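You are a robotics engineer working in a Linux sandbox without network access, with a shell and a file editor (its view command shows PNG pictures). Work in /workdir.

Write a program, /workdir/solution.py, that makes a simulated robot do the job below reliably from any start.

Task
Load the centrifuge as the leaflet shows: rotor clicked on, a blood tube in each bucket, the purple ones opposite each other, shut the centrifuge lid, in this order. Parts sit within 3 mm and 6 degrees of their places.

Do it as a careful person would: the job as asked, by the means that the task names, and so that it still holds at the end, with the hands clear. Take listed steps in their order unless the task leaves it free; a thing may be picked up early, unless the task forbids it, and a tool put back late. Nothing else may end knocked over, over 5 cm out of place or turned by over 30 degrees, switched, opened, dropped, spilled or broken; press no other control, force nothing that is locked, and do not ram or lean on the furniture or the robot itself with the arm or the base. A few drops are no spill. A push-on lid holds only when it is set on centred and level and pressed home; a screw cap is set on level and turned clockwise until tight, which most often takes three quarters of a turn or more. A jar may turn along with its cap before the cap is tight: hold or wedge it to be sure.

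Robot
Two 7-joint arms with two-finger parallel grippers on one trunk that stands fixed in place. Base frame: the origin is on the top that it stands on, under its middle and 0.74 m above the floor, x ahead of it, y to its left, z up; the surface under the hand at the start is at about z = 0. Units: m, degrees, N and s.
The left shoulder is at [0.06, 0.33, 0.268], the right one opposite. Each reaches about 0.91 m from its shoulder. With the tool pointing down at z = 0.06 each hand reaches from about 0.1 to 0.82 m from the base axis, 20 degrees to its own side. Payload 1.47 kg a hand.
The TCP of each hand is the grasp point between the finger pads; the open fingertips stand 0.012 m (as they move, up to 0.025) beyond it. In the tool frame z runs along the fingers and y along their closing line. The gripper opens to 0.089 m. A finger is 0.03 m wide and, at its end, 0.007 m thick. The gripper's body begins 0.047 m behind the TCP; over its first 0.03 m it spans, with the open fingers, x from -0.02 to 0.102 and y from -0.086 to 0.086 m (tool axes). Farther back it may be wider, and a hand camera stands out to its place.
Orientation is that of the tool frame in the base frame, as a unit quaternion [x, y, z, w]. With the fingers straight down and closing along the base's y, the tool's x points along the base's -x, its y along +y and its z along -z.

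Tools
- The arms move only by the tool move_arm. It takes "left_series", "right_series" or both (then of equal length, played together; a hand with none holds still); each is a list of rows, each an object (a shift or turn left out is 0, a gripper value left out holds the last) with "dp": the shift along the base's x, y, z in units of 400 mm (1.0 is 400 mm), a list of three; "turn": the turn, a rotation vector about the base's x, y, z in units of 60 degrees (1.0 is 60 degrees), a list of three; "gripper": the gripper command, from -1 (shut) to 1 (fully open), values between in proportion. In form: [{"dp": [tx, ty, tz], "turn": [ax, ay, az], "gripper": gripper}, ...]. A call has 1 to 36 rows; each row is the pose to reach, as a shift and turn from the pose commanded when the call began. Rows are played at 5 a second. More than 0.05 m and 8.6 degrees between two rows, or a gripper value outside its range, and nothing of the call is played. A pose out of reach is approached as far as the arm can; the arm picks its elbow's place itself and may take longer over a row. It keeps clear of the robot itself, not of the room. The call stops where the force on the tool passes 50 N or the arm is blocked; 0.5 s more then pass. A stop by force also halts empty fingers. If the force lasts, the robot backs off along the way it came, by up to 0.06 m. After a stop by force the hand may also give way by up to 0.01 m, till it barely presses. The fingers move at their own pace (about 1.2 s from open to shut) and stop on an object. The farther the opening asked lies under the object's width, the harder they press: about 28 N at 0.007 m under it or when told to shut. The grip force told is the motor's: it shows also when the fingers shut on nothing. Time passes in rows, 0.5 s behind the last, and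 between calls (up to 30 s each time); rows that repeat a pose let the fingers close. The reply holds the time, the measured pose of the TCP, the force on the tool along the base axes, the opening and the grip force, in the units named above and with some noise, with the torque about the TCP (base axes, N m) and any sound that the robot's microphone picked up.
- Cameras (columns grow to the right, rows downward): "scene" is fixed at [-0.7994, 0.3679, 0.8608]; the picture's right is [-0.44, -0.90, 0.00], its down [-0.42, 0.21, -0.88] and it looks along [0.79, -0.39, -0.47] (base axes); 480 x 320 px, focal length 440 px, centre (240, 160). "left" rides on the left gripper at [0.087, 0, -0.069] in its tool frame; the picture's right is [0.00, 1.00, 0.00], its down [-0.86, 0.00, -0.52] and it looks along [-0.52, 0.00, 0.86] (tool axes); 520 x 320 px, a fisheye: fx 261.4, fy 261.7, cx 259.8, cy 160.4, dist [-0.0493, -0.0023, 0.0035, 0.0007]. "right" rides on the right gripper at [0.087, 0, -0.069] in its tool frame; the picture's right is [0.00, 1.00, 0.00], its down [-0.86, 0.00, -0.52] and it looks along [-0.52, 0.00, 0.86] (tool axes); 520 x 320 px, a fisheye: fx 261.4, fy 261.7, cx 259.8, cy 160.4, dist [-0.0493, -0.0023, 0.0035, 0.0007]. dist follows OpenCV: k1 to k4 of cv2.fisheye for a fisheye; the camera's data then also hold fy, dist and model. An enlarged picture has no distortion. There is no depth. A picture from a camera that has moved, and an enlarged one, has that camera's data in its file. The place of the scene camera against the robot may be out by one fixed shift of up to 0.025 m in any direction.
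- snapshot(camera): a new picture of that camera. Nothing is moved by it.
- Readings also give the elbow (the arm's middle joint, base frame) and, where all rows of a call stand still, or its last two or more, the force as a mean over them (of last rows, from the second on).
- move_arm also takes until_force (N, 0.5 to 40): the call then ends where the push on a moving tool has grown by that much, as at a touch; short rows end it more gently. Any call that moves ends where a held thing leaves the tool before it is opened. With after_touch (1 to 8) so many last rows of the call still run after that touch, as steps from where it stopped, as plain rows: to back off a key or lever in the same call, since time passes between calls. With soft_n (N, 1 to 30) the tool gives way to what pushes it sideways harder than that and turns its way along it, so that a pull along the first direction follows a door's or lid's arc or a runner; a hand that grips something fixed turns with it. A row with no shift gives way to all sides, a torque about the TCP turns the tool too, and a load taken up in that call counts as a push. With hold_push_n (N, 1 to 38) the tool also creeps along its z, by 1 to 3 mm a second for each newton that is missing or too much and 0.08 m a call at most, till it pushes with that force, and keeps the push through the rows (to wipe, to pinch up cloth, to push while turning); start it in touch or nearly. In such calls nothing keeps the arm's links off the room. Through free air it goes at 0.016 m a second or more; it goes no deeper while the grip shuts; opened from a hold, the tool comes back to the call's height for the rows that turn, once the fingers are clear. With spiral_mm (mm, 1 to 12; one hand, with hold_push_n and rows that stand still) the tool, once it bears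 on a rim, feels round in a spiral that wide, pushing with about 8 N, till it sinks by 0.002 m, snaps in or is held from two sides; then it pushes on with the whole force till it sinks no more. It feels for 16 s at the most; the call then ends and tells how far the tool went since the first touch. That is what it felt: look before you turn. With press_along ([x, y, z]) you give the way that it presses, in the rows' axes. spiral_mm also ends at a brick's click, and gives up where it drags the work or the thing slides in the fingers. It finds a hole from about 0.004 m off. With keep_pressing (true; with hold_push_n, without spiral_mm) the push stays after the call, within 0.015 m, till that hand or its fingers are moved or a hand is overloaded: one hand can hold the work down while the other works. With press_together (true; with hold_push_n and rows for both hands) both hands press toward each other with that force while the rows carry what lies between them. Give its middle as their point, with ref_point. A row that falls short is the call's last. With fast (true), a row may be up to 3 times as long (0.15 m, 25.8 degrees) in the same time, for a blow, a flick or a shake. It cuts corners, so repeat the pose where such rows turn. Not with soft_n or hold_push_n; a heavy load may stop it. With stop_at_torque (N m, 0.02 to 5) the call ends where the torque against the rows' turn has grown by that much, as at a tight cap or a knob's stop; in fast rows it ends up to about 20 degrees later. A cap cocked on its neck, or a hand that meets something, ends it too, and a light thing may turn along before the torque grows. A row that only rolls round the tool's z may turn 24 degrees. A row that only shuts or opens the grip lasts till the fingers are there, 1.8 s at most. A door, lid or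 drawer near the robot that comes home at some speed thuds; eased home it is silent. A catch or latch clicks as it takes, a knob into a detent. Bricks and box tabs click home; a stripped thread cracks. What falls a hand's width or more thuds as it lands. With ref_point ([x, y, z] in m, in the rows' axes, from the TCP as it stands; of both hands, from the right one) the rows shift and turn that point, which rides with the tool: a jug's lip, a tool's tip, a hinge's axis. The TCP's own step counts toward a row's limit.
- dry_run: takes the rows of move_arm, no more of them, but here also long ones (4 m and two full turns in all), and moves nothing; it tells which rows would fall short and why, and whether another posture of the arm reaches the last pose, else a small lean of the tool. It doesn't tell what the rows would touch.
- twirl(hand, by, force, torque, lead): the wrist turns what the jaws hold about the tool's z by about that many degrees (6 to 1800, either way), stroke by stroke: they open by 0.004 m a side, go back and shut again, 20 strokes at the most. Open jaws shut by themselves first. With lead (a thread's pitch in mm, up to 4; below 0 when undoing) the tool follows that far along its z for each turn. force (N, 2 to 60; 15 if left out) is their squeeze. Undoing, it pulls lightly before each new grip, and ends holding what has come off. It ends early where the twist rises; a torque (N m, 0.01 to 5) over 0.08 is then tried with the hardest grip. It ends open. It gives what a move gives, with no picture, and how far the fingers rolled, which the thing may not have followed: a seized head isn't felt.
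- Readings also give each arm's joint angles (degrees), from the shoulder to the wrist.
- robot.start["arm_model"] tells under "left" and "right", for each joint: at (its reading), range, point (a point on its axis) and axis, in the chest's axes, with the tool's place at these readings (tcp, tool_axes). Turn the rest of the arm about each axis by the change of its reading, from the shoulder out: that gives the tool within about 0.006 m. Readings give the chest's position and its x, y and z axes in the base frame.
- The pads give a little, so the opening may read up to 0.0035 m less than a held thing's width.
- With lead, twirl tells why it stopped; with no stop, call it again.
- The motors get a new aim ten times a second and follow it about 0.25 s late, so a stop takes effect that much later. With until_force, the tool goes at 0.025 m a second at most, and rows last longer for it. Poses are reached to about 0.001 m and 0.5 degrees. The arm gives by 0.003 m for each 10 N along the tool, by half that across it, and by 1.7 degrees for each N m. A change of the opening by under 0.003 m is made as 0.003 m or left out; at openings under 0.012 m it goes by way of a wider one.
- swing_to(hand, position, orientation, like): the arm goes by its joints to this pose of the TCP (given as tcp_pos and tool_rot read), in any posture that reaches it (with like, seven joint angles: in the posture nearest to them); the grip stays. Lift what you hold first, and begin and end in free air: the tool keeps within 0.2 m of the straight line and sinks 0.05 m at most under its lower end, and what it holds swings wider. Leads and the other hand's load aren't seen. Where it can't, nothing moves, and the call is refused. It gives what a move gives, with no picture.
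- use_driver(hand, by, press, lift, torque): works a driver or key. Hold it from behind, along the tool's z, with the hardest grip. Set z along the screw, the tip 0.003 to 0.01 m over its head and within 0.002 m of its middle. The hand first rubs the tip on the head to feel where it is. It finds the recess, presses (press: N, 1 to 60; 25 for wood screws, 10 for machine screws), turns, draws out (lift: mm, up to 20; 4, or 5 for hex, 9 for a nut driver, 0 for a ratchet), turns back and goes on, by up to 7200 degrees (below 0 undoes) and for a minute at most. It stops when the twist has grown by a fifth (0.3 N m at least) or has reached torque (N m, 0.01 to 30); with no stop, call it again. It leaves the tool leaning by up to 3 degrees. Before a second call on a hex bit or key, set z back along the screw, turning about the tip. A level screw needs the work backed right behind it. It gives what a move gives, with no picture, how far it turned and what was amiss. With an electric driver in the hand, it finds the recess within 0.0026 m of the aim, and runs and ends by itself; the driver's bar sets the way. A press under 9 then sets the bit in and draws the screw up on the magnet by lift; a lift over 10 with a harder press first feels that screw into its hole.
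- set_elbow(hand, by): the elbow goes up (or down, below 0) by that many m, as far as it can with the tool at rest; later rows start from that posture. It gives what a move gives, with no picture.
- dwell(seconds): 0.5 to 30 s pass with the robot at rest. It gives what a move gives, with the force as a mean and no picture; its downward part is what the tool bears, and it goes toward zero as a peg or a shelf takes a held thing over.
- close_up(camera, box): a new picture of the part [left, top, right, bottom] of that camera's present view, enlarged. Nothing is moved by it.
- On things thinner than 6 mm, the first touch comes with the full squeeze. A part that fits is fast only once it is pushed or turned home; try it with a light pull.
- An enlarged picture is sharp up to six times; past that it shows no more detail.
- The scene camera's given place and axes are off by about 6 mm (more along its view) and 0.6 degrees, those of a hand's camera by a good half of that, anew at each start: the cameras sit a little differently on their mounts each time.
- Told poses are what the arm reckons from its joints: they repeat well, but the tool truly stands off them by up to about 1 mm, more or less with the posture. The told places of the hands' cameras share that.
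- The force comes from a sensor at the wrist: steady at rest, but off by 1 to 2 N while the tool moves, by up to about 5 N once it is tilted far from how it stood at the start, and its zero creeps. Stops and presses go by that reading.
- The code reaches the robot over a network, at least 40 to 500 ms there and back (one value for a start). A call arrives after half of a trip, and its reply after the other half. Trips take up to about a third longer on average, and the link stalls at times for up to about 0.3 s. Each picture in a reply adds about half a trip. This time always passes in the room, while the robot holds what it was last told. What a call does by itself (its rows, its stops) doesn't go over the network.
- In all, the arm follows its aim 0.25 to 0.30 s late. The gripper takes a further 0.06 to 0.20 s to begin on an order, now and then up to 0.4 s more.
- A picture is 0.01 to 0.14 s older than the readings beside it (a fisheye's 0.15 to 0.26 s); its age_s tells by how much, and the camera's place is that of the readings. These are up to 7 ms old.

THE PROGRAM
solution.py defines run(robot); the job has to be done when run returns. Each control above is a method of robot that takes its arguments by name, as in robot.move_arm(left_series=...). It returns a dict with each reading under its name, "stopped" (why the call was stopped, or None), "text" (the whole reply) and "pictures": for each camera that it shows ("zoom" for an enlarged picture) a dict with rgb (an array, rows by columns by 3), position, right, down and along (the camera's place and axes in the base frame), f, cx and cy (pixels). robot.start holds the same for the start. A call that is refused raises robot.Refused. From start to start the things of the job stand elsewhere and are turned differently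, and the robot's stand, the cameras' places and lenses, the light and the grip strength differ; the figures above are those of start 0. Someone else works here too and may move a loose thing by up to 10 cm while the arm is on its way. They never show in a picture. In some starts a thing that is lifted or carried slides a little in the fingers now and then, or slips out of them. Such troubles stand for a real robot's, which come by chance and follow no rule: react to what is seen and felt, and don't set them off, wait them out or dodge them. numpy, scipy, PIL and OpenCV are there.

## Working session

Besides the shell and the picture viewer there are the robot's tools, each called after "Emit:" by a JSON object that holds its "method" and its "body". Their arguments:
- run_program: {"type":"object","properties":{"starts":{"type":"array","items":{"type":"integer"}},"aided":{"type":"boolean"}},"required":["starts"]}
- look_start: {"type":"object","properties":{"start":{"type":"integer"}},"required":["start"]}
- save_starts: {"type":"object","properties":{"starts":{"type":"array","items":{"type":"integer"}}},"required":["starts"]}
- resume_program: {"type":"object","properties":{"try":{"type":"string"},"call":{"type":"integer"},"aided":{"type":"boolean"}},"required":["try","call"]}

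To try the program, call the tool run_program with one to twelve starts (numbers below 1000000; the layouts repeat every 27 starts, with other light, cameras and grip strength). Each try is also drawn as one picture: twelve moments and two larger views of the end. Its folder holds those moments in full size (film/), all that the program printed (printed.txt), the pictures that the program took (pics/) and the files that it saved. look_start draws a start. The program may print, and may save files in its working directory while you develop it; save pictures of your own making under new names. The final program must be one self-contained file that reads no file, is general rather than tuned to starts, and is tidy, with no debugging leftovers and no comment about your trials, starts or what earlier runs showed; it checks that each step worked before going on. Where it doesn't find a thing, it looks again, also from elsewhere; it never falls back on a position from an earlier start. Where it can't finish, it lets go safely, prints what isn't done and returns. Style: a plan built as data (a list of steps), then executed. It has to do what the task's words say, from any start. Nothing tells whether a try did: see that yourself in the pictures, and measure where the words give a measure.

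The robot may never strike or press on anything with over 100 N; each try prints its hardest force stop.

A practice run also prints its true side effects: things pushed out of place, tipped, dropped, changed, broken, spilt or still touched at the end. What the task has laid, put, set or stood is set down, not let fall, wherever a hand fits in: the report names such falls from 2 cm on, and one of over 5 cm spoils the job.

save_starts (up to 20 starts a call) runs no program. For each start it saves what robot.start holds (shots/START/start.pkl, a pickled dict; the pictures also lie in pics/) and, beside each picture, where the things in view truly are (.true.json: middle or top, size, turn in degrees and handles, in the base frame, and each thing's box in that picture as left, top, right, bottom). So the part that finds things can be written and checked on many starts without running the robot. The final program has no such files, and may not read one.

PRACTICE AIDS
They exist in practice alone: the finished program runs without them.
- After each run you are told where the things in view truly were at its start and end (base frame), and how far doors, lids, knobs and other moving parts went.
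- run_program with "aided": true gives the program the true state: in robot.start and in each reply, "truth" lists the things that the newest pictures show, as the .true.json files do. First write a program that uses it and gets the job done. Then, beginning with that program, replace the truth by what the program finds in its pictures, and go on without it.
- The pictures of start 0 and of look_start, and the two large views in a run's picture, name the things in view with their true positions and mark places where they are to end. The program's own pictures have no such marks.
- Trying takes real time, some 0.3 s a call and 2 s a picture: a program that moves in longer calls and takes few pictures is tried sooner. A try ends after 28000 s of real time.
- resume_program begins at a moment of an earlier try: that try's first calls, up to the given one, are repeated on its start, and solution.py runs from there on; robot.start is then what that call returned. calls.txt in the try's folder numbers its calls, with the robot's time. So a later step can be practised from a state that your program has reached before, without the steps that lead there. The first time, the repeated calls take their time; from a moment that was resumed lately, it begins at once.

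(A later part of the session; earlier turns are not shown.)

```bash
cd /workdir/dev; cat src/7_job.py
```

```text
# ---------------------------------------------------------------- the job
# Where a part is tried that will not go in: shifts along the pads and across them.
FEELS = np.array([(0, 0), (0, 0), (4, 0), (-4, 0), (0, 4), (0, -4), (8, 0), (-8, 0)]) / 1000


class Job:
    """Both hands at the bench, and the steps that they can carry out."""

    def __init__(self, robot):
        self.robot = robot
        self.hands = [Hand(robot, side) for side in ("left", "right")]
        self.bench = None
        self.last_hand = None
        self.cells = self.unseen = None
        self.visits = []         # the numbers of the vantages that have been looked from
        self.failures = []       # place and tool turn of each look or grasp that came to nothing
        self.raisable = {}       # for spots to lay a part on: whether it can be raised from there
        self.in_doubt = False    # whether the seat at hand may be filled already

    def other(self, hand):
        return self.hands[1 - self.hands.index(hand)]

    @property
    def workers(self):
        """The hands that reach the centrifuge."""
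        return [hand for hand in self.hands if hand.spindle is not None]

    # ------------------------------------------------------------ getting about
    def column(self, hand):
        """Balls that cover what an arm cannot move out of the way."""
        return hand.balls()[:(hand.linkage.balls[:, 0] <= 1).sum()]

    def far_space(self, hand, other=None):
        prisms = self.bench.from_afar() if self.bench else MAST + [slab(0.4)]
        other = self.other(hand).balls() if other is None else other
        return Space(hand.linkage, np.array(prisms), other, max(hand.gap, 0.03), hand.load)

    def near_space(self, hand, gap, prisms):
        return Space(hand.linkage, np.array(prisms), self.column(self.other(hand)), gap, precise=True)

    def shunned(self, place):
        """The sides from which something has failed at this place."""
        return [turn[:, 0] for where, turn in self.failures if apart(where, place) < 0.02]

    def check_load(self, hand):
        """Raise if the fingers have lost what they held."""
        where = hand.held
        hand.open(0.0)
        if hand.gap < where.kind.girth - 0.005:
            hand.load, self.in_doubt = None, True
            self.miss(where, 0.2)
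            raise Trouble(f"the {where.kind.name} slipped out of the fingers")

    def check_move(self, hand):
        """Raise if the last move was stopped."""
        reason = hand.stopped
        if reason and hand.load:
            self.check_load(hand)
        if reason:
            raise Trouble(reason)

    def go(self, hand, goal):
        for _ in range(4):
            route = self.far_space(hand).route(hand.posture, goal, hand.barred)
            if route is None:
                break
            for posture in [p for a, b in zip([hand.posture, *route], route) for p in legs(hand.linkage, a, b)]:
                if not hand.swing(posture):
                    break
                self.check_move(hand)
            else:
                return
        hand.bar(goal)
        raise Trouble(f"no free way for the {hand.side} arm")

    def make_way(self, hand, postures):
        """Raise the other arm out of the way if it is near where this one is going."""
        idle = self.other(hand)
        wanted = hand.balls(np.vstack([np.linspace(hand.posture, postures[0], 4)[1:], postures]), 2)
        now = idle.distance(idle.posture, wanted)[0]
        if now > 0.1:
            return
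        space, parks = self.far_space(idle), raised_postures(idle)
        rooms = space.clearance(parks)
        distances, places = idle.distance(parks, wanted), idle.linkage.tool(parks)[0]
        from_bowl, stretch = (np.linalg.norm((places - p)[:, :2], axis=1)
                              for p in (self.bench.spindle, idle.linkage.shoulder))
        merits = (3 * np.minimum(distances, 0.12) + np.minimum(distances, 0.2) + 6 * np.minimum(rooms, 0.05)
                  + 0.4 * np.minimum(from_bowl, 0.5) - 0.4 * np.maximum(stretch - 0.35, 0)
                  - 0.04 * np.abs(parks - idle.posture).max(1) - (rooms <= 0.02))
        for best in np.argsort(-merits)[:4]:
            better = rooms[best] > 0.02 and distances[best] > now + 0.02
            if better and space.route(idle.posture, parks[best], idle.barred):
                return self.go(idle, parks[best])

    def approach(self, hand, postures):
        """Bring the hand to the first of the postures, with all of them free of the other arm."""
        self.make_way(hand, postures)
        if hand.distance(postures, self.other(hand).balls()).min() < 0.004:
            hand.bar(postures[0])
            raise Trouble("the other arm is in the way")
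        self.go(hand, postures[0])
        self.last_hand = hand

    # ------------------------------------------------------------ finding things
    def find_centrifuge(self):
        views = [View(self.robot.start["pictures"][hand.side]) for hand in self.hands]
        found = [spot_bowl(view) for view in views]
        for hand, roll in [(hand, roll) for roll in (0.0, 2.0, -2.0, 1.0, -1.0) for hand in self.hands]:
            if max(score for _, score in found) > 0.55:
                break
            self.go(hand, np.r_[hand.posture[:6], roll])
            views.append(hand.look())
            found.append(spot_bowl(views[-1]))
        spindle, score = max(found, key=lambda f: f[1])
        if score < 0.45:
            raise Trouble("the centrifuge is not in sight")
        self.bench = Bench(spindle, spot_heading(views, spindle))

    def measure_with(self, hand):
        """Picture the bowl from four sides, which also trues this hand's camera."""
        bench = self.bench
        bowl = bench.spindle + RIM_Z * UP
        postures = rolls_over(hand, self.far_space(hand, self.column(self.other(hand))), bowl)
        if postures is None:
            raise Trouble("the bowl is out of reach")
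        self.approach(hand, postures)
        pictures = []
        for posture in postures:
            if not pictures or hand.swing(posture):
                self.check_move(hand)
                pictures.append(hand.zoom(bowl, 0.15).picture)
        fix, spindle, degrees, share = fit_centrifuge(pictures, bench.spindle, bench.degrees)
        if share < 0.4:
            raise Trouble("the bowl does not look as it should")
        hand.fix, hand.spindle = fix, spindle
        hand.white = housing_white([View(p, fix) for p in pictures], spindle)
        if len(self.workers) == 1:
            bench.spindle, bench.degrees = spindle, degrees

    def measure_centrifuge(self):
        for hand in 2 * sorted(self.hands, key=lambda h: apart(h.linkage.shoulder, self.bench.spindle)):
            try:
                if hand.spindle is None:
                    self.measure_with(hand)
            except Trouble as trouble:
                print(f"measuring with the {hand.side} hand: {trouble}")
        if not self.workers:
            raise Trouble("no hand reaches the centrifuge")

    def in_plain_view(self, view, parts, balls=None):
        """Those of the parts that would show in a wide picture if they were real, and are no known fallen part."""
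        bench, screens = self.bench, self.bench.screens()
        balls = np.vstack([h.balls() for h in self.hands]) if balls is None else balls
        fallen = np.array([(*point, p.kind.width / 2) for p in bench.waiting if p.fallen for point in p.spine])

        def visible(part):
            points = np.array([part.top, part.at(0.02), part.at(0.05)])
            clear = in_sight(view.place, points, screens, 70) & past_balls(view.place, points, balls)
            beyond = view.on_level(view.project(points[:2]), 0.0)
            return (bench.covers(part.top) and clear[:2].all() and (clear[2] or part.kind is not BUCKET)
                    and past_balls(view.place, beyond, fallen.reshape(-1, 4)).any())

        return [part for part in parts if visible(part)]

    def survey(self, view, balls=None):
        """Bring the list of the parts that stand and wait up to date with a wide picture. Gives the new ones."""
        bench, screens, new = self.bench, self.bench.screens(), []
        shown = coverage(view, self.cells, screens)
        bench_light = np.median(view.value("light", self.cells[shown > 0])) if shown.any() else np.inf
        for kind in STOCK:
            found = self.in_plain_view(view, spot_standing(view, kind, kind.rest_z), balls)
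            for part in found if kind is BUCKET else ():
                part.score *= 1 - 0.75 * like_a_hole(view, part, bench_light)
            for known in [part for part in bench.waiting if part.kind is kind and not part.fallen]:
                twin = min(found, key=lambda p: apart(p.top, known.top), default=None)
                if twin and apart(twin.top, known.top) < min(0.024, twin.doubt + known.doubt):
                    found.remove(twin)
                    known.score = max(known.score, twin.score)
                    if twin.doubt < known.doubt:
                        known.top, known.doubt = twin.top, twin.doubt
                elif coverage(view, known.top[None], screens)[0] > 0.7 and self.in_plain_view(view, [known], balls):
                    known.score -= 0.3
            new += found
        bench.waiting = [part for part in bench.waiting + new if part.score > 0.15]
        bench.note_racks(spot_holes(view))
        self.unseen *= 1 - 0.85 * shown
        return new

    def hunt(self, hand, view, kind):
        """Look closely at what may be a fallen part of this kind in the hand's last wide picture."""
        bench, found = self.bench, []
        guesses = [] if kind in (ROTOR, None) else self.in_plain_view(view, spot_lying(view, kind, 0.0))
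        for _ in range(3):
            if not guesses:
                break
            middle = guesses[0].at(kind.length / 2)
            seen, share = fit_fallen(hand.zoom(middle, 0.08), guesses[0], 0.02, hand.gap, bench.supports)
            guesses = [p for p in guesses if apart(p.at(kind.length / 2), middle) > 0.04]
            if share > 0.55 and seen.fallen:
                found = [p for p in found if not p.same_as(seen)] + [replace(seen, score=1.0)]
                bench.waiting = found + [p for p in bench.waiting if p.kind is not kind
                                         or all(apart(p.top, new.top) > 0.1 for new in found)]
                guesses = self.in_plain_view(view, guesses)

    def miss(self, part, spread):
        """A part has gone from its place: look near there first."""
        self.unseen += 3 * np.exp(-0.5 * (np.linalg.norm((self.cells - part.top)[:, :2], axis=1) / spread) ** 2)

    @cached_property
    def vantages(self):
        """Postures to look from: hand, posture, and how well each cell shows from there."""
        found, screens = [], self.bench.screens()
        for hand in self.hands:
            poses = [(level(hand.linkage.shoulder, z) + radius * compass(bearing), tool_down(bearing + yaw, 15))
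                     for bearing in np.arange(-150.0, 151.0, 25.0) for yaw in (0, 75, -75, 130, -130)
                     for radius, z in ((0.24, 0.33), (0.4, 0.33), (0.55, 0.27))]
            places, turns = (np.array(column) for column in zip(*poses))
            postures, holds = hand.linkage.solve(places, turns)
            holds &= self.far_space(hand, self.column(self.other(hand))).clearance(postures) > 0.04
            found += [(hand, q, coverage(hand.view_from(p, r), self.cells, screens))
                      for q, p, r in zip(postures[holds], places[holds], turns[holds])]
        return found

    def search(self, missing=None):
        """Picture the part of the bench that has been seen least, and hunt there for a missing kind."""
        def merit(number):
            hand, posture, shown = self.vantages[number]
            effort = np.abs(posture - hand.posture).max() + 1.5 * (hand is not self.last_hand)
            return shown @ self.unseen / (1 + 0.12 * effort) * 0.2 ** self.visits.count(number)

        self.visits.append(max(range(len(self.vantages)), key=merit))
        hand, posture, _ = self.vantages[self.visits[-1]]
        self.approach(hand, posture[None])
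        view = hand.look()
        if not any(part.kind is missing and part.score > 0.9 for part in self.survey(view)):
            self.hunt(hand, view, missing)

    def survey_bench(self):
        bench = self.bench
        self.cells = bench.cells()
        self.unseen = np.where(np.linalg.norm(self.cells - bench.spindle, axis=1) < 0.5, 1.0, 0.2)
        for hand in self.hands:
            at_start = [h.balls(np.radians(self.robot.start[f"{h.side}_joint angles"])) for h in self.hands]
            self.survey(View(hand.lens, hand.fix, hand.white), np.vstack(at_start))
        for _ in range(6):
            sure = [part.kind for part in bench.waiting if part.score > 0.62]
            if all(sure.count(kind) >= count for kind, count in STOCK.items()):
                break
            self.search()

    # ------------------------------------------------------------ taking a part
    def room_to_take(self, hand, part, grips):
        floor = min(grips.floor, part.kind.rest_z - part.kind.grip_depth - 0.012)
        return self.near_space(hand, grips.gap(part.kind), self.bench.close_by(part, floor))

    def plan_grasp(self, part, number, grips):
        """The best way to take this part such that the same hand can bring it on."""
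        best = Way()
        for lean, hand in product(grips.leans, self.workers):
            extra = abs(lean) / 16 + 0.8 * (hand is not self.last_hand)
            if extra >= best.cost:
                continue
            space = self.room_to_take(hand, part, grips)
            runs = (runs_to_standing if part.upright else runs_to_lying)(part, lean, grips)
            way = way_to_take(hand, space, part, runs, grips, extra, self.shunned(part.top))
            if way.cost < best.cost:
                way.cost += self.cost_onward(hand, gripped(part, way.places[2], way.turns[2]), number, grips)
                best = cheapest([best, way])
        return best if best.cost < grips.highest_cost else Way()

    def plan_push(self, part):
        """The best way to shove a part on the bench to where it can be taken."""
        shoves = self.bench.shoves(part) if part.spine[:, 2].min() < 0.025 else []
        spaces = [(hand, self.room_to_take(hand, part, PUSHING)) for hand in self.workers if shoves]
        return cheapest(way_to_take(hand, space, part, runs_to_push(shoves, space), PUSHING, 0, self.shunned(part.top))
                        for hand, space in spaces)

    def cost_onward(self, hand, load, number, grips):
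        """What it takes to seat the load or, after an unusual grip, to put it where it is easier to take."""
        cost = self.plan_seating(hand, load, number).cost
        if cost == np.inf and grips is not USUAL:
            cost = 10 + self.plan_standing(hand, load).cost
< truncated lines 284-325 >
... (self.plan_push(p) if grips is PUSHING else self.plan_grasp(p, number, grips) for p in some)
                way = next(filter(None, ways), None)
                if way:
                    return way
            self.search(kind)
        raise Trouble(f"no {kind.name} found within reach")

    def examine(self, hand, part):
        """The part as a close picture shows it, or None if it is not there."""
        kind = part.kind
        if part.fallen:
            view = hand.zoom(part.at(kind.length / 2), 0.08)
            seen, share = fit_fallen(view, part, 0.04, hand.gap, self.bench.supports)
            return replace(seen, score=1.0) if share > 0.5 else None
        view = hand.zoom(part.at(0.02), 0.08 if kind is ROTOR else 0.05)
        seen, share = fit_upright(view, part, 0.03, hand.gap)
        if share <= (0.75 if kind is BUCKET and not is_dark(view, seen) else 0.5):
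            return None
        return replace(settle_height(view, seen, hand.gap) if kind is BUCKET else seen, score=1.0, doubt=0.003)

    def lose(self, hand, part, view):
        """A part was not where it seemed to be: see whether it has fallen, and look near by first."""
        self.failures.append((part.top, hand.turn))
        if part.score > 0.75:
            self.miss(part, 0.08)
        self.hunt(hand, view, part.kind)

    def take(self, kind, number):
        """Go to a part, see that it and the room around it are as planned, and pick it up."""
        bench = self.bench
        for _ in range(8):
            way = self.choose(kind, number)
            hand, part = way.hand, replace(way.goal)
            hand.open(way.grips.gap(kind))
            self.approach(hand, way.postures)
            view = hand.look()
            self.survey(view)
            seen = self.examine(hand, part)
            bench.forget(part)
            if seen is None:
                self.lose(hand, part, view)
                continue
            bench.forget(seen)
            shift = seen.at(kind.length / 2) - part.at(kind.length / 2)
            as_planned = np.linalg.norm(shift) < 0.012 and seen.axes[:, 2] @ part.axes[:, 2] > 0.996
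            room = self.room_to_take(hand, seen, way.grips).hand_room(way.places + shift, way.turns).min()
            if not as_planned or room < 0.6 * way.grips.least_room:
                bench.waiting.append(seen)
            elif not hand.reaches(way.places + shift):
                hand.bar(way.postures[2])
                bench.waiting.append(seen)
            elif way.grips is PUSHING:
                self.shove(hand, seen, way.places + shift)
            else:
                self.grasp(hand, seen, way.places + shift, way.grips)
                return hand
        raise Trouble(f"no {kind.name} could be taken where it seemed to be")

    def shove(self, hand, part, places):
        """Slide a part along the bench with shut fingers, gently, and look where it has got to."""
        over, near, start, *_, end, clear = places
        hand.slide(over)
        if hand.slide(near, start, step=0.005, until_force=5):
            hand.slide(end, step=0.005, until_force=5)
        hand.slide(level(hand.place, clear[2]))
        hand.open(USUAL.gap(part.kind))
        self.failures.append((part.top, hand.turn))
        self.miss(replace(part, top=hand.place), 0.1)
        self.hunt(hand, hand.look(), part.kind)

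    def grasp(self, hand, part, places, grips):
        kind = part.kind
        over, near, at, *retreat = places
        hand.slide(over)
        hand.slide(near, at, step=0.005, until_force=6)
        if np.linalg.norm(hand.place - at) < 0.004:
            hand.open(0.0)
        if not kind.girth - 0.005 < hand.gap < kind.width + 0.003:
            hand.open(grips.gap(kind))
            hand.slide(near, over)
            view = hand.look()
            self.survey(view)
            self.lose(hand, part, view)
            raise Trouble(f"the fingers missed the {kind.name}")
        hand.load = gripped(part, hand.place, hand.turn)
        if grips is USUAL and not part.fallen:
            self.bench.vacated.append(part)
        hand.slide(*retreat)
        self.check_move(hand)

    # ------------------------------------------------------------ putting a part in its place
    def examine_load(self, hand, wary):
        """See how the part lies in the fingers now."""
        view = hand.zoom(hand.held.at(0.03), 0.07 if hand.load.kind is ROTOR else 0.05)
        seen, share = fit_held(view, hand.load.carried(view.tool_place, view.tool_turn), hand.gap, wary)
        if share > (0.8 if seen.kind in TUBES else 0.5):
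            hand.load = in_tool_frame(seen, view.tool_place, view.tool_turn)

    def sink(self, hand, bottom_z):
        """Push the held part down while it gets on, giving way to edges. True if it gets there."""
        entered_z, stalls = bottom_z + hand.load.kind.plunge - 0.01, 0
        while stalls < 3 and hand.place[2] > bottom_z + 0.007:
            before = hand.place[2]
            target = entered_z if before > entered_z + 0.004 else bottom_z - 0.012
            hand.slide(level(hand.aim[0], target), step=0.004, until_force=8 + 2 * stalls, soft_n=3)
            stalls += hand.place[2] > before - 0.002
        self.check_load(hand)
        return hand.place[2] < bottom_z + 0.012

    def lower(self, hand, way):
        """Lower the held part into its place until it bears, feeling around if it meets an edge."""
        kind, place, clear_z = hand.load.kind, way.goal, way.places[0, 2]
        axes = way.turns[0] @ hand.load.axes
        for misses, feel in enumerate(FEELS):
            self.examine_load(hand, misses > 0)
            turn = axes @ hand.load.axes.T
            if turn[:, 2] @ way.turns[0, :, 2] < np.cos(np.radians(9)):
                raise Trouble(f"the {kind.name} has tipped in the fingers")
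            at = place.top - turn @ hand.load.top + feel @ [np.cross(turn[:, 1], UP), turn[:, 1]]
            hand.slide(level(at, clear_z), turn=turn)
            self.check_move(hand)
            if self.sink(hand, at[2]):
                return
            entered = hand.place[2] < at[2] + kind.plunge - 0.006
            if not hand.slide(level(hand.aim[0], clear_z), step=0.005, until_force=8) and entered:
                self.sink(hand, at[2])       # it is wedged in its place, and settles once it is let go
                return
        self.failures.append((place.top, hand.turn))
        raise Trouble(f"the {kind.name} did not go into its place")

    def let_go(self, hand, height):
        hand.open(narrow_gap(hand.load.kind))
        hand.load = None
        hand.slide(level(hand.place, height))

    def set_down(self, hand):
        """Put the held part on a spot that has become free, to be taken anew."""
        way = self.plan_standing(hand, hand.load) or self.plan_laying(hand, hand.load)
        if not way:
            return self.let_down(hand)
        self.approach(hand, way.postures)
        self.lower(hand, way)
        self.let_go(hand, way.places[0, 2])
        self.bench.waiting.append(way.goal)

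    def let_down(self, hand):
        """Lower the held part on a free spot until it touches, whichever way it hangs, and let go."""
        kind, plain = hand.load.kind, Part(BUCKET, 0.01 * UP, tool_down(0))
        way = cheapest(self.plan_placing(hand, plain, spot, 0.16) for spot in self.bench.standing_spots(BUCKET))
        if not way:
            raise Trouble(f"there is no place to set the {kind.name} down")
        self.approach(hand, way.postures)
        hand.slide(level(hand.place, 0.02), step=0.005, until_force=4)
        self.let_go(hand, way.places[0, 2])
        self.miss(way.goal, 0.08)

    def click_on(self, hand):
        """Press the rotor down until it snaps on, then try it with a light pull."""
        for force in (30, 38):
            hand.slide(hand.place - 0.028 * UP, step=0.001, until_force=force)
            snapped = hand.clicked
            hand.slide(hand.place)
            pressed = hand.place
            hand.slide(pressed + 0.008 * UP, step=0.001, until_force=5)
            fast = hand.place[2] < pressed[2] + 0.004
            hand.slide(pressed)
            if snapped or fast:
                return
        hand.slide(hand.place + 0.08 * UP)
        raise Trouble("the rotor did not snap on")

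    def check_seat(self, hand, seat):
        """Look whether the part sits in its seat, and note it if it does."""
        kind = seat.kind
        view = hand.zoom(seat.at(0.02), 0.075 if kind is ROTOR else 0.04)
        seen, share = fit_upright(view, seat, 0.006, hand.gap)
        if share < 0.5 or apart(seen.top, seat.top) > 0.0045:
            self.failures.append((seat.top, hand.turn))
            return False
        if kind is ROTOR:
            self.bench.rotor_degrees = self.bench.degrees + wrap(heading(seen.axes[:, 0]) - self.bench.degrees, 60)
        self.bench.seated.append(seat)
        self.in_doubt = False
        return True

    def look_again(self, kind, number):
        """With empty hands, look at a seat from another side."""
        for hand in self.hands:
            if hand.load:
                self.set_down(hand)
        load = Part(kind, 0.01 * UP, tool_down(0))
        way = cheapest(self.plan_seating(hand, load, number) for hand in self.workers)
        if not way:
            return False
        way.hand.open(0.05)
        self.approach(way.hand, way.postures[:1])
        return self.check_seat(way.hand, way.goal)

    def fetch(self, kind, number):
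        """Get a part into a hand that can seat it, setting it down in between if need be."""
        for _ in range(4):
            hand = next((h for h in self.hands if h.load), None) or self.take(kind, number)
            way = self.plan_seating(hand, hand.load, number)
            if way:
                self.approach(hand, way.postures)
                return hand, way
            self.set_down(hand)
        raise Trouble(f"the {kind.name} cannot be brought to its seat")

    def load(self, kind, number):
        if self.in_doubt and self.look_again(kind, number):
            return
        hand, way = self.fetch(kind, number)
        self.lower(hand, way)
        if kind is ROTOR:
            self.click_on(hand)
        self.in_doubt = True
        self.let_go(hand, 0.215)
        if not self.check_seat(hand, way.goal):
            raise Trouble(f"the {kind.name} is not seen in its seat")

    # ------------------------------------------------------------ the lid, and the end
    def plan_shutting(self, hand):
        bench = self.bench
        bench.spindle = hand.spindle
        fixed = bench.fixtures() + [slab(0.0), bench.box(0 * UP, (0, 0, 0.05), (0.12, 0.145, 0.055))]
        spaces = [self.near_space(hand, 0.075, fixed + bench.lid(angle, spare=0.012)) for angle in LID_ANGLES]
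        return way_to_shut(hand, spaces, bench)

    def lid_angle(self, hand, expected):
        """The lid's angle as a close picture shows it; a wide one if it is not as expected."""
        angle = spot_lid(hand.zoom(self.bench.tab(expected), 0.06), self.bench)
        return spot_lid(hand.look(), self.bench) if angle is None else angle

    def ease_lid(self, hand, way, opening):
        """Take the lid by the sides of its tab and bring it down. True if the latch was heard."""
        bench = self.bench
        leans = Slerp(LID_ANGLES[::-1], Rotation.from_matrix(way.turns[-2:0:-1]))
        angles = opening - (opening - 4) * np.sin(np.linspace(0, np.pi / 2, 31)) ** 2
        poses = [(tab_grip(bench, a, r), r) for a, r in zip(angles, leans(angles).as_matrix())]
        (at, turn), heard = poses[0], False
        hand.slide(at - 0.06 * turn[:, 2], turn=turn)
        if hand.slide(at, step=0.005, until_force=6):
            hand.open(TAB_WIDTH - 0.003)
            hand.follow(poses[1:])
            heard = hand.clicked
        if not hand.stopped and not heard:
            hand.slide(way.places[-2] - 0.004 * UP, turn=way.turns[-2], step=0.001, until_force=12)
            heard = hand.clicked
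        hand.open(0.075)
        hand.slide(hand.place - 0.09 * hand.turn[:, 2])
        return heard

    def press_lid(self, hand, way):
        """Press on the tab of the lowered lid with shut fingers. True if the latch was heard."""
        hand.open(0.0)
        hand.slide(way.places[-1], turn=way.turns[-1])
        hand.slide(way.places[-2] - 0.01 * UP, step=0.004, until_force=25)
        heard = hand.clicked
        hand.slide(way.places[-1])
        return heard

    def shut_lid(self):
        bench = self.bench
        way = cheapest(self.plan_shutting(hand) for hand in self.workers)
        if not way:
            raise Trouble("the lid is out of reach")
        hand = way.hand
        bench.spindle = hand.spindle
        hand.open(0.075)
        self.approach(hand, way.postures)
        angle, latched = self.lid_angle(hand, bench.lid_angle), False
        if angle is None or angle > 20:
            latched = self.ease_lid(hand, way, min(angle or LID_OPEN, LID_OPEN))
            angle = self.lid_angle(hand, 0.0)
        if not latched and (angle is None or angle <= 20):
            latched = self.press_lid(hand, way)
            angle = self.lid_angle(hand, 0.0)
        if not (latched if angle is None else angle < (8 if latched else 3)):
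            raise Trouble("the lid is not shut")
        bench.lid_angle = 0.0

    def stand_clear(self):
        """Set down what is still held and raise both hands."""
        for hand in self.hands:
            if hand.load:
                self.set_down(hand)
            if hand.place[2] < 0.28:
                hand.slide(level(hand.place, 0.3), step=0.005, until_force=10)


@dataclass(frozen=True)
class Step:
    words: str
    action: callable
    arguments: tuple = ()


PLAN = [
    Step("find the centrifuge", Job.find_centrifuge),
    Step("measure the centrifuge", Job.measure_centrifuge),
    Step("look for the parts", Job.survey_bench),
    Step("click the rotor on", Job.load, (ROTOR, 0)),
    *(Step(f"hang a bucket in ring {n + 1}", Job.load, (BUCKET, n)) for n in range(6)),
    *(Step(f"put a red tube in bucket {n + 1}", Job.load, (RED, n)) for n in (1, 2, 4, 5)),
    *(Step(f"put a purple tube in bucket {n + 1}", Job.load, (PURPLE, n)) for n in (0, 3)),
    Step("shut the lid", Job.shut_lid),
    Step("take the hands away", Job.stand_clear),
]


def carry_out(job, step, attempts=10):
    for _ in range(attempts):
        try:
            step.action(job, *step.arguments)
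            return True
        except (Trouble, ValueError, job.robot.Refused) as trouble:
            print(f"{step.words}: {trouble}")
    return False


def run(robot):
    job = Job(robot)
    for index, step in enumerate(PLAN):
        if not carry_out(job, step):
            carry_out(job, PLAN[-1])
            print("Not done: " + "; ".join(later.words for later in PLAN[index:-1] or [step]))
            return
    print("The centrifuge is loaded and shut.")
```

```bash
cd /workdir/dev; sed -n 283,328p src/7_job.py; cat src/5_bench.py
```

```text
            cost = 10 + self.plan_standing(hand, load).cost
        if cost == np.inf and grips is SHIFTING:
            cost = 20 + self.plan_laying(hand, load).cost
        return cost

    def plan_placing(self, hand, load, place, clear_z):
        space = self.near_space(hand, narrow_gap(load.kind), self.bench.close_by())
        return way_to_seat(hand, space, load, place, clear_z, self.shunned(place.top))

    def plan_seating(self, hand, load, number):
        seat = self.bench.seat(load.kind, number, hand.spindle)
        return self.plan_placing(hand, load, seat, 0.162) if by_the_head(load) else Way()

    def plan_standing(self, hand, load):
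        return cheapest(self.plan_placing(hand, load, spot, 0.115) for spot in self.bench.standing_spots(load.kind))

    def plan_laying(self, hand, load):
        """A way to lay the load down such that it can be taken by its head and raised."""
        for spot in self.bench.lying_spots(load.kind):
            way, key = self.plan_placing(hand, load, spot, 0.115), (spot.kind, *spot.top)
            if way and key not in self.raisable:
                self.raisable[key] = self.plan_grasp(spot, 0, RAISING).cost < 20
            if way and self.raisable[key]:
                return way
        return Way()

    def choose(self, kind, number):
        """The way to a waiting part of this kind, easy ones first. Looks around if there is none."""
        def trust(part):
            return min(part.score, 0.7) - 0.1 * len(self.shunned(part.top))

        for looks in range(12):
            parts = [p for p in self.bench.waiting if p.kind is kind and trust(p) >= (0.55 if looks < 3 else 0)]
            parts.sort(key=lambda p: 0.2 * apart(p.top, self.last_hand.linkage.shoulder) - trust(p))
            down = [p for p in parts if not p.upright]
            sure, likely, faint = ([p for p in parts if p.upright and low < p.score <= high]
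                                   for low, high in ((0.75, np.inf), (0.55, 0.75), (0.0, 0.55)))
            stuck = [p for p in sure + down if p.fallen and len(self.shunned(p.top)) > 1]
            loose = down + [p for p in sure if p.fallen or (kind is BUCKET and looks > 3)]
            for grips, some in ((PUSHING, stuck), (USUAL, sure), (AWKWARD, sure), (AWKWARD, map(self.bench.at_best, sure)),
                                (RAISING, down), (SHIFTING, down), (PUSHING, loose),
                                (USUAL, likely + faint), (AWKWARD, likely)):
                ways = (self.plan_push(p) if grips is PUSHING else self.plan_grasp(p, number, grips) for p in some)
                way = next(filter(None, ways), None)
                if way:
                    return way
# ---------------------------------------------------------------- model of the bench
def slab(z):
    return prism((0, 0, z - 0.5), (3, 3, 0.5))


def rack_around(holes, z):
    """The rack of this height that has at least five of its holes at these places, or None."""
    holes, corner = [level(hole, 0.0) for hole in holes], RACK_HOLES[-1]
    poses = [((a + b) / 2, about(UP, heading(a - b) + side * heading(corner))) for a, b in combinations(holes, 2)
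             for side in (-1, 1) if abs(apart(a, b) - 2 * np.linalg.norm(corner)) < 0.008]
    misses = [np.sort(cdist(middle + RACK_HOLES @ axes.T, holes).min(1))[4] for middle, axes in poses]
    if min(misses, default=1.0) > 0.007:
        return None
    middle, axes = poses[np.argmin(misses)]
    return prism(level(middle, z / 2), (*RACK_HALF, z / 2), axes=axes)


class Bench:
    """The centrifuge with what stands around it, the parts that wait and those that are in."""

    def __init__(self, spindle, degrees):
        self.spindle, self.degrees = spindle, degrees
        self.lid_angle = LID_OPEN
        self.rotor_degrees = None
        self.waiting, self.seated, self.vacated = [], [], []
        self.racks = {}          # those that have been found, by their heights

    @property
    def turn(self):
        return about(UP, self.degrees)

    def box(self, origin, centre, half, corner=0.0, tilt=0.0, hole=-1.0):
        """An obstacle in the centrifuge's frame, tilted backward about a line through origin."""
        axes = self.turn @ about(X, -tilt)
        return prism(self.spindle + self.turn @ origin + axes @ centre, half, corner, axes, hole)

    def housing(self, hole=-1.0):
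        middle, half = (HOUSING_BACK + HOUSING_FRONT) / 2, (HOUSING_BACK - HOUSING_FRONT) / 2
        return [self.box(0 * UP, (0, 0, RIM_Z / 2), (HOUSING_SIDE, HOUSING_BACK, RIM_Z / 2), 0.035, hole=hole),
                self.box(0 * UP, (0, middle - half + 0.017, RIM_Z / 2), (0.1, 0.02, RIM_Z / 2), 0.02)]

    def lid(self, degrees, spare=0.0):
        """The lid at this angle; with some edge to spare, without its tab."""
        discs = [self.box(HINGE, (0, -HINGE[1], z), (r - spare, r - spare, h), r - spare, degrees)
                 for z, r, h in ((0.003, LID_RADIUS, 0.011), (0.022, 0.095, 0.014))]
        tab = self.box(HINGE, (0, -TAB_REACH, 0.002), (TAB_WIDTH / 2, 0.013, 0.007), tilt=degrees)
        return discs if spare else discs + [tab]

    def leaflet(self, behind=0.0):
        """The room beside the centrifuge in which the leaflet leans."""
        return self.box(np.array([0.375, 0.02 + behind, 0.0]), (0, 0.1, 0.165), (0.245, 0.1, 0.165), tilt=24)

    def fixtures(self):
        walls = [self.box(0 * UP, (0, WALL_BEHIND + 0.5, 0), (3, 0.5, 3)),
                 self.box(0 * UP, (WALL_BESIDE + 0.5, 0, 0), (0.5, 3, 3))]
        return MAST + KEEP_OUT + walls + [self.leaflet()]

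    def from_afar(self):
        """Obstacles for long moves, which pass over all small things."""
        full_bowl = rod(self.spindle, self.spindle + 0.15 * UP, 0.06)
        return self.fixtures() + self.housing() + self.lid(self.lid_angle) + [slab(0.09), full_bowl]

    def note_racks(self, bucket_holes):
        tubes = [p.top for p in self.waiting + self.vacated if p.kind in TUBES and p.score > 0.6 and not p.fallen]
        for z, holes in ((BUCKET_RACK_Z, bucket_holes), (TUBE_RACK_Z, tubes)):
            rack = rack_around(holes, z)
            if rack is not None:
                self.racks[z] = rack

    def close_by(self, without=None, floor=0.0):
        """Obstacles for short moves between the small things."""
        parts = [p for p in self.waiting if p.score > 0.45 and not (without and p.same_as(without))] + self.seated
        small = [rod(p.at(p.kind.length), p.top, p.kind.width / 2) for p in parts] + list(self.racks.values())
        return self.fixtures() + self.housing(RIM_RADIUS) + self.lid(self.lid_angle) + [slab(floor)] + small

    def at_best(self, part):
        """The part where it would have most room, within the doubt about its place."""
        tops = part.top + min(part.doubt, 0.01) * compass(np.arange(0.0, 360.0, 45))
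        return replace(part, top=tops[distance_to(self.close_by(part, -1.0), tops).argmax()])

    def forget(self, part):
        self.waiting = [p for p in self.waiting if not p.same_as(part)]

    def supports(self, place):
        """The heights on which a fallen part may rest at this place."""
        low = level(place, 0.02)
        if distance_to(self.housing(), low) < 0:
            return []
        gaps = {z: distance_to([rack], low) for z, rack in self.racks.items()}
        return [0.0] * all(gap > 0 for gap in gaps.values()) + [z for z, gap in gaps.items() if gap < 0.006]

    def shoves(self, part):
        """Start, end and cost of each straight push that slides a part on the bench more into the open."""
        prisms, radius = self.close_by(part, -1.0) + self.housing(), part.kind.width / 2
        spine, found = level(part.spine, radius), []
        for way, length in product(compass(np.arange(0.0, 360.0, 7.5)), (0.06, 0.1, 0.14)):
            rooms = distance_to(prisms, spine + np.linspace(0, length, 8)[:, None, None] * way).min(1)
            free = rooms.min() > min(rooms[0], radius) - 0.003 and self.covers(spine[3] + length * way, 0.06)
            if free and rooms[-1] > min(rooms[0] + 0.012, 0.04):
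                behind = ((spine[3] - spine) @ way).max() + radius + 0.019
                found.append((spine[3] - behind * way, spine[3] + (length - 0.03) * way,
                              100 * max(0.06 - rooms[-1], 0) + 20 * length))
        return sorted(found, key=lambda shove: shove[2])[::1 + len(found) // 20]

    def standing_spots(self, kind):
        """Places that parts were taken from and where one of this kind can stand."""
        former = {ROTOR: (ROTOR,), BUCKET: (ROTOR, BUCKET)}.get(kind, TUBES)
        spots = [Part(kind, level(p.top, kind.rest_z), np.eye(3), 1.0, 0.003)
                 for p in self.vacated if p.kind in former]
        return [spot for spot in spots if self.is_free(spot)]

    def lying_spots(self, kind):
        """Ways for a bucket or a tube to lie where something has stood on the bare bench."""
        if kind is ROTOR:
            return []
        spots = [lying(kind, kind.length / 2, level(p.top, kind.width / 2 + 0.006), toward)
                 for p in self.vacated if p.top[2] < RACKED_Z - 0.003 for toward in np.arange(0.0, 360.0, 45)]
        prisms = self.close_by(floor=-1.0)
        return [spot for spot in spots if distance_to(prisms, spot.spine).min() > kind.width]

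    def is_free(self, spot):
        return all(apart(point, spot.top) > 2 * spot.kind.width for p in self.waiting for point in p.spine)

    def screens(self):
        """What hides the bench from a camera."""
        return MAST + self.housing() + self.lid(self.lid_angle) + [self.leaflet(0.09)]

    def covers(self, points, edge=0.0):
        local = (points - self.spindle) @ self.turn
        return (np.abs(local[..., 0]) < 0.7 - edge) & (np.abs(local[..., 1] - 0.025) < 0.41 - edge)

    def cells(self):
        """Spots that cover the bench."""
        grid = np.array([(x, y, 0.05) for x in np.arange(-0.65, 0.66, 0.05) for y in np.arange(-0.35, 0.41, 0.05)])
        spots = self.spindle + grid @ self.turn.T
        return spots[distance_to(self.screens(), spots) > 0.01]

    def seat(self, kind, number, spindle):
        """The part as it sits in the end. The seats count from the one along the hinge."""
        if kind is ROTOR:
            return Part(kind, level(spindle, kind.seat_z), self.turn)
        ring = spindle + RING_PITCH * compass(np.float64(self.rotor_degrees + 60 * number))
        return Part(kind, level(ring, kind.seat_z), np.eye(3))

    def tab(self, degrees, reach=TAB_REACH):
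        return self.spindle + self.turn @ (HINGE + about(X, -degrees) @ [0, -reach, 0.002])


def in_sight(eye, points, prisms, samples):
    """Which points can be seen from the eye past the prisms."""
    rays = points[:, None] + np.linspace(0, 0.9, samples)[:, None] * (eye - points)[:, None]
    return distance_to(prisms, rays).min(1) > 0.004


def past_balls(eye, points, balls):
    """Which points can be seen from the eye past the balls."""
    balls = balls[np.linalg.norm(balls[:, :3] - eye, axis=1) > 0.05]
    lengths, rays = np.linalg.norm(points - eye, axis=1), unit(points - eye)
    along = np.clip(rays @ (balls[:, :3] - eye).T, 0, lengths[:, None])
    misses = np.linalg.norm(eye + along[..., None] * rays[:, None] - balls[:, :3], axis=2)
    return (misses > balls[:, 3] + 0.003).all(1)


def coverage(view, cells, screens):
    """How well a wide picture shows each of the cells, from 0 to 1."""
    pixels = view.project(cells)
    worth = np.clip((0.75 - np.linalg.norm(cells - view.place, axis=1)) / 0.35, 0, 1) * view.shows(pixels)
    worth[(pixels[:, 1] > 0.62 * view.size[1]) & (np.abs(pixels[:, 0] - view.centre[0]) > 40)] = 0
    if worth.any():
        worth[worth > 0] *= in_sight(view.place, cells[worth > 0], screens, 14)
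    return worth
```

```bash
cd /workdir/dev; cat src/6_ways.py
```

```text
# ---------------------------------------------------------------- choosing postures
TAB_GRIP_REACH = 0.247
LID_ANGLES = np.linspace(LID_OPEN, 0.0, 6)


@dataclass(frozen=True)
class Grips:
    """The ways of holding the tool that are tried together."""
    yaw_step: float
    leans: tuple         # about the closing line
    rolls: tuple         # across it: a bucket tips along in part as the fingers shut
    offsets: tuple       # of the pads from the part's head: toward the camera, or along it if it lies
    rise: float          # of the pads above their usual place
    retreats: tuple      # how far the part is lifted, and then drawn back along the tool
    swivels: tuple       # of the elbow
    play: float          # of the open fingers, as a share of the usual; none if they stay shut
    floor: float         # the height that the hand keeps above
    least_room: float
    highest_cost: float

    def gap(self, kind):
        return kind.width + self.play * (0.018 if kind in TUBES else 0.026) if self.play else 0.0


USUAL = Grips(yaw_step=15.0, leans=(0, 8, -8, 18, -18, 30, -30), rolls=(0,), offsets=(0.0,), rise=0.0,
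              retreats=((0.05, 0.05),), swivels=(0, -0.5, 0.5, -1, 1), play=1.0, floor=LOW_THINGS_Z,
              least_room=0.012, highest_cost=14.0)
AWKWARD = Grips(yaw_step=7.5, leans=(0, -6, -12, 12, -20, 20, -28, 35, -36, -45, 50, 65), rolls=(0, -7, 7, -15, 15),
                offsets=(0.0, -0.006, 0.006, -0.01, 0.01), rise=0.003, retreats=((0.05, 0.05), (0.015, 0.11)),
                swivels=(0, -0.5, 0.5, -1, 1, -2.4, 2.4, -2.9, 2.9), play=0.55, floor=0.0,
                least_room=0.005, highest_cost=np.inf)
RAISING = replace(AWKWARD, leans=(25, 35, 45, 15, 55, 65), rolls=(0, -10, 10), offsets=(0.0,), play=0.7, floor=-0.005)
SHIFTING = replace(RAISING, leans=(0, 15, -15, 30, -30, 45, -45), offsets=(0.0, 0.027, 0.04, 0.052, 0.064))
PUSHING = replace(RAISING, play=0, least_room=0.002)


@dataclass
class Way:
    """A short run of tool poses, the postures that reach them and what speaks against it."""
    hand: Hand = None
    cost: float = np.inf
    places: np.ndarray = None
    turns: np.ndarray = None
    postures: np.ndarray = None
    goal: Part = None        # the part that it leads to, or the place for the load
    grips: Grips = USUAL

    def __bool__(self):
        return bool(np.isfinite(self.cost))


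def cheapest(ways):
    return min(ways, key=lambda way: way.cost, default=Way())


def best_way(hand, spaces, places, turns, extra=0.0, shunned=(), grips=USUAL, goal=None):
    """The best of several runs of poses (run, pose), each pose judged in its own space.

    Runs with the camera on a shunned side, or near a pose that the robot refused, count as worse.
    """
    def crowding(rooms):
        return 60 * np.maximum(0, 0.05 - rooms) + 200 * np.maximum(0, 0.014 - rooms)

    linkage = hand.linkage
    room = np.min([space.hand_room(places[:, k], turns[:, k]) for k, space in enumerate(spaces)], 0)
    costs = extra + crowding(room) + sum(2 * np.maximum(turns[:, 0, :, 0] @ side, 0) ** 2 for side in shunned)
    for place, turn in zip(*linkage.tool(hand.barred)):
        unlike = (((places - place) / 0.012) ** 2).sum(2) + (((turns - turn) / 0.4) ** 2).sum((2, 3))
        costs += 12 * np.exp(-unlike.min(1))
    runs = [run for run in np.argsort(costs) if room[run] > grips.least_room][:120]
    runs, swivels = np.repeat(runs, len(grips.swivels)).astype(int), np.tile(grips.swivels, len(runs))
    postures, rooms = np.zeros((len(runs), len(spaces), 7)), np.ones(len(runs))
    alive = np.arange(len(runs))
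    for k, space in enumerate(spaces):
        if len(alive):
            seed = postures[alive, k - 1] if k else None
            q, holds = linkage.solve(places[runs[alive], k], turns[runs[alive], k], swivels[alive], seed)
            postures[alive, k], alive = q, alive[holds]
        if len(alive):
            rooms[alive] = np.minimum(rooms[alive], space.clearances(postures[alive, k])[:, 0])
            alive = alive[rooms[alive] > grips.least_room]
    if not len(alive):
        return Way()
    q, runs = postures[alive], runs[alive]
    slack = np.minimum(q - linkage.limits[:, 0], linkage.limits[:, 1] - q).min((1, 2))
    straight_wrist = np.maximum(0, 0.3 - np.abs(q[:, :, 5]).min(1))
    effort = np.abs(q[:, 0] - hand.posture) @ [0.1, 0.1, 0.1, 0.1, 0.2, 0.1, 0.15]
    costs = (costs[runs] + 1.2 * np.abs(swivels[alive]) + crowding(rooms[alive])
             + 3 * np.maximum(0, 0.25 - slack) + 3 * straight_wrist + effort)
    best = costs.argmin()
    return Way(hand, float(costs[best]), places[runs[best]], turns[runs[best]], q[best], goal, grips)


def grip_pose(part, turn):
    """Where the TCP is when the pads lie on the part with the tool turned like this."""
    pads = part.at(part.kind.grip_depth - PAD_BACK)
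    return pads - (fingertip(part.kind.width) - PAD_BACK) * turn[..., 2]


def in_tool_frame(part, place, turn):
    return part.carried(-turn.T @ place, turn.T)


def gripped(part, place, turn):
    """The part in the tool's frame, once the pads have centred it and lined it up with them."""
    load, depth = in_tool_frame(part, place, turn), part.kind.grip_depth - PAD_BACK
    axis = unit(load.axes[:, 2] * [1, 0, 1])
    tip = Rotation.align_vectors([axis], [load.axes[:, 2]])[0].as_matrix()
    return replace(load, top=load.at(depth) * [1, 0, 1] + depth * axis, axes=tip @ load.axes)


def narrow_gap(kind):
    return kind.width + (0.02 if kind is ROTOR else 0.011)


def runs_to_standing(part, lean, grips):
    """Places (over, near, at, lifted, drawn back, clear), tool turns and costs for taking an upright part."""
    kind = part.kind
    tries = product(np.arange(0, 360, grips.yaw_step), grips.rolls if kind is BUCKET else (0,), grips.offsets,
                    ((0.09, 0.05),) if kind in TUBES else grips.retreats)
    yaws, rolls, offsets, lifts, backs = np.array([np.hstack(row) for row in tries]).T
    tilt = Rotation.align_vectors([part.axes[:, 2]], [UP])[0].as_matrix()
    turns = np.array([tilt @ tool_down(yaw, lean) @ about(X, roll) for yaw, roll in zip(yaws, rolls)])
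    at = grip_pose(part, turns) + offsets[:, None] * compass(yaws) + grips.rise * UP
    near, lift = at - backs[:, None] * turns[:, :, 2], np.outer(lifts, UP)
    over = level(near, np.maximum(near[:, 2], 0.135))
    clear = level(near, np.maximum(near[:, 2] + lifts, at[:, 2] + 0.11))
    costs = (rolls / 7) ** 2 + (offsets / 0.006) ** 2 + 1.5 * (lifts < 0.05)
    return np.stack([over, near, at, at + lift, near + lift, clear], 1), turns, costs


def runs_to_lying(part, lean, grips):
    """The same for a lying part, with the fingers leaning toward its foot and all but touching its support."""
    kind, toward = part.kind, heading(-part.axes[:, 2])
    tries = product((1, -1), grips.rolls, grips.offsets, grips.retreats)
    sides, rolls, offsets, lifts, backs = np.array(
        [np.hstack(row) for row in tries if row[0] * lean >= -30 and row[2] < kind.length - 0.018]).T
    turns = np.array([about(part.axes[:, 2], roll) @ tool_down(toward + 90 * (1 - side), side * lean)
                      for side, roll in zip(sides, rolls)])
    depths = 0.009 + offsets + 0.012 * np.clip(lean / 35, -1, 1)
    corner_z = part.top[2] - min(kind.width / 2 - 0.002, 0.009)
    tip_z = corner_z + np.abs(turns[:, 2, :2]) @ [0.015, grips.gap(kind) / 2 + 0.007]
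    at = level(part.at(depths[:, None]), tip_z) - fingertip(kind.width) * turns[:, :, 2]
    near = at + np.outer(lifts, UP)
    back = near - (backs - 0.05)[:, None] * turns[:, :, 2]
    over, clear = (level(back, np.maximum(back[:, 2], z)) for z in (0.135, 0.2))
    return np.stack([over, near, at, near, back, clear], 1), turns, np.abs(rolls) / 5 + (lifts < 0.05)


def runs_to_push(shoves, space, count=15000):
    """The same for shut fingers that go down behind a part and slide along the bench, tried at random slants."""
    chance = np.random.default_rng(0)
    picks = chance.integers(len(shoves), size=count)
    starts, ends, costs = (np.array(column)[picks] for column in zip(*shoves))
    slants, asides = chance.uniform([0, -40, -40], [360, 40, 40], (count, 3)), chance.uniform(-1, 1, (count, 1))
    turns = tool_down(0) @ Rotation.from_euler("ZYX", slants, degrees=True).as_matrix()
    across, tip = np.cross(UP, unit(ends - starts)), turns[:, :, :2] * [0.015, 0.007]
    aside = asides * across * np.abs(across[:, None] @ tip).sum(2)
    low = level(np.linspace(starts, ends, 4) + aside, 0.002 + np.abs(tip[:, 2]).sum(1)) - fingertip(0) * turns[:, :, 2]
    places = np.stack([level(low[0], 0.135), level(low[0], 0.07), *low, level(low[-1], 0.16)], 1)
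    roomy = np.argsort(-np.minimum(space.hand_room(low[0], turns), 0.03) + 0.002 * costs)[:1500]
    return places[roomy], turns[roomy], (costs + 3 * asides[:, 0] ** 2 + np.abs(slants[:, 1:]).sum(1) / 30)[roomy]


def way_to_take(hand, space, part, runs, grips, extra, shunned):
    """The best of the runs to a part, from where the camera sees it, and away with it."""
    places, turns, costs = runs
    spaces, plainest = [space] * places.shape[1], costs.argmin()
    if part.upright and grips is not PUSHING:
        spaces[-1] = replace(space, gap=part.kind.width, load=gripped(part, places[plainest, 2], turns[plainest]))
    eyes = places[:, 0] + turns @ CAMERA_PLACE
    hidden = distance_to(space.prisms, np.linspace(part.top + 0.01 * UP, eyes, 25, axis=1)).min(1) < 0.008
    return best_way(hand, spaces, places, np.repeat(turns[:, None], len(spaces), 1),
                    extra + costs + 5 * hidden, shunned, grips, part)


def by_the_head(load):
    """Whether the fingers leave the part free below its head."""
    depth = (load.top - fingertip(load.kind.width) * UP) @ load.axes[:, 2]
    return depth < load.kind.grip_depth + 0.012


def way_to_seat(hand, space, load, seat, clear_z, shunned):
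    """With the load's foot at a clear height, half way down, and with the load in its place."""
    spins = np.arange(0, 360, 60.0 if seat.kind is ROTOR else USUAL.yaw_step)
    turns = np.array([seat.axes @ about(UP, spin) @ load.axes.T for spin in spins])
    at = seat.top - turns @ load.top
    rise = (clear_z + seat.kind.length - seat.top[2]) * UP
    places = np.stack([at + rise, at + rise / 2, at], 1)
    steep = np.maximum(np.degrees(np.arccos(np.clip(-turns[:, 2, 2], -1, 1))) - 45, 0) / 8
    return best_way(hand, [space] * 3, places, np.repeat(turns[:, None], 3, 1), steep, shunned, goal=seat)


def way_to_shut(hand, spaces, bench):
    """Over the open lid's tab, then with the tab between the pads at each of the lid's angles."""
    places, turns, extra = [], [], []
    for side in (-90, 90):
        for first in (0, 20, -20, 40, -40):
            for last in (0, 15, -15, 30, -30):
                run = [tool_down(bench.degrees + side, lean) for lean in np.linspace(first, last, len(LID_ANGLES))]
                at = [tab_grip(bench, angle, turn) for angle, turn in zip(LID_ANGLES, run)]
                places.append([at[0] - 0.06 * run[0][:, 2], *at, at[-1] + 0.09 * UP])
                turns.append([run[0], *run, run[-1]])
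                extra.append((abs(first) + 2 * abs(last)) / 40)
    return best_way(hand, [spaces[0], *spaces, spaces[-1]], np.array(places), np.array(turns), np.array(extra))


def tab_grip(bench, angle, turn):
    return bench.tab(angle, TAB_GRIP_REACH) - (fingertip(TAB_WIDTH) - 0.007) * turn[:, 2]


def rolls_over(hand, space, target):
    """Postures that differ by the last joint alone, with the fingers pointing at the target."""
    linkage = hand.linkage
    outward, rolls = heading(target - linkage.shoulder), np.radians(np.linspace(-135, 135, 13))
    tries = np.array([(lean, aside, distance, swivel) for lean in (0, 12, 25, 40, 55) for aside in (0, -40, 40)
                      for distance in (0.1, 0.14, 0.2) for swivel in USUAL.swivels if lean or not aside])
    turns = np.array([tool_down(outward + aside, lean) for lean, aside, _, _ in tries])
    q, holds = linkage.solve(target - tries[:, 2:3] * turns[:, :, 2], turns, tries[:, 3])
    sweeps = np.repeat(q[holds, None], len(rolls), 1)
    sweeps[:, :, 6] = rolls if hand.posture[6] < 0 else -rolls
    rooms = np.array([space.clearance(sweep).min() for sweep in sweeps])
    if not (rooms > 0.02).any():
        return None
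    costs = np.abs(tries[holds]) @ [0.04, 0.005, 10, 1] + 80 * np.maximum(0, 0.04 - rooms) + 100 * (rooms <= 0.02)
    return sweeps[costs.argmin(), ::4]


def raised_postures(hand, count=900):
    """A spread of postures in which the arm stands tall and takes up little room."""
    chance = np.random.default_rng(0)
    q = np.tile(np.clip(hand.posture, -2.8, 2.8), (count, 1))
    q[:, 0] += chance.normal(0, 1.1, count)
    q[:, 1:5] = chance.uniform([-0.7, -0.9, 0.7, 0.0], [0.8, 0.9, 1.6, 0.0], (count, 4))
    q[:, 5] = np.pi - q[:, 1] - q[:, 3] - chance.uniform(0, 0.7, count)
    return q[hand.linkage.within_limits(q)]


def legs(linkage, start, goal):
    """The straight way of the joints, cut into legs on which the tool keeps near the chord."""
    places = linkage.tool(np.linspace(start, goal, 9))[0]
    astray = np.linalg.norm(places - np.linspace(places[0], places[-1], 9), axis=1).max()
    dip = places[[0, -1], 2].min() - places[:, 2].min()
    if astray < 0.09 and dip < 0.025 and np.abs(goal - start).max() < 3.3:
        return [goal]
    return legs(linkage, start, (start + goal) / 2) + legs(linkage, (start + goal) / 2, goal)
```

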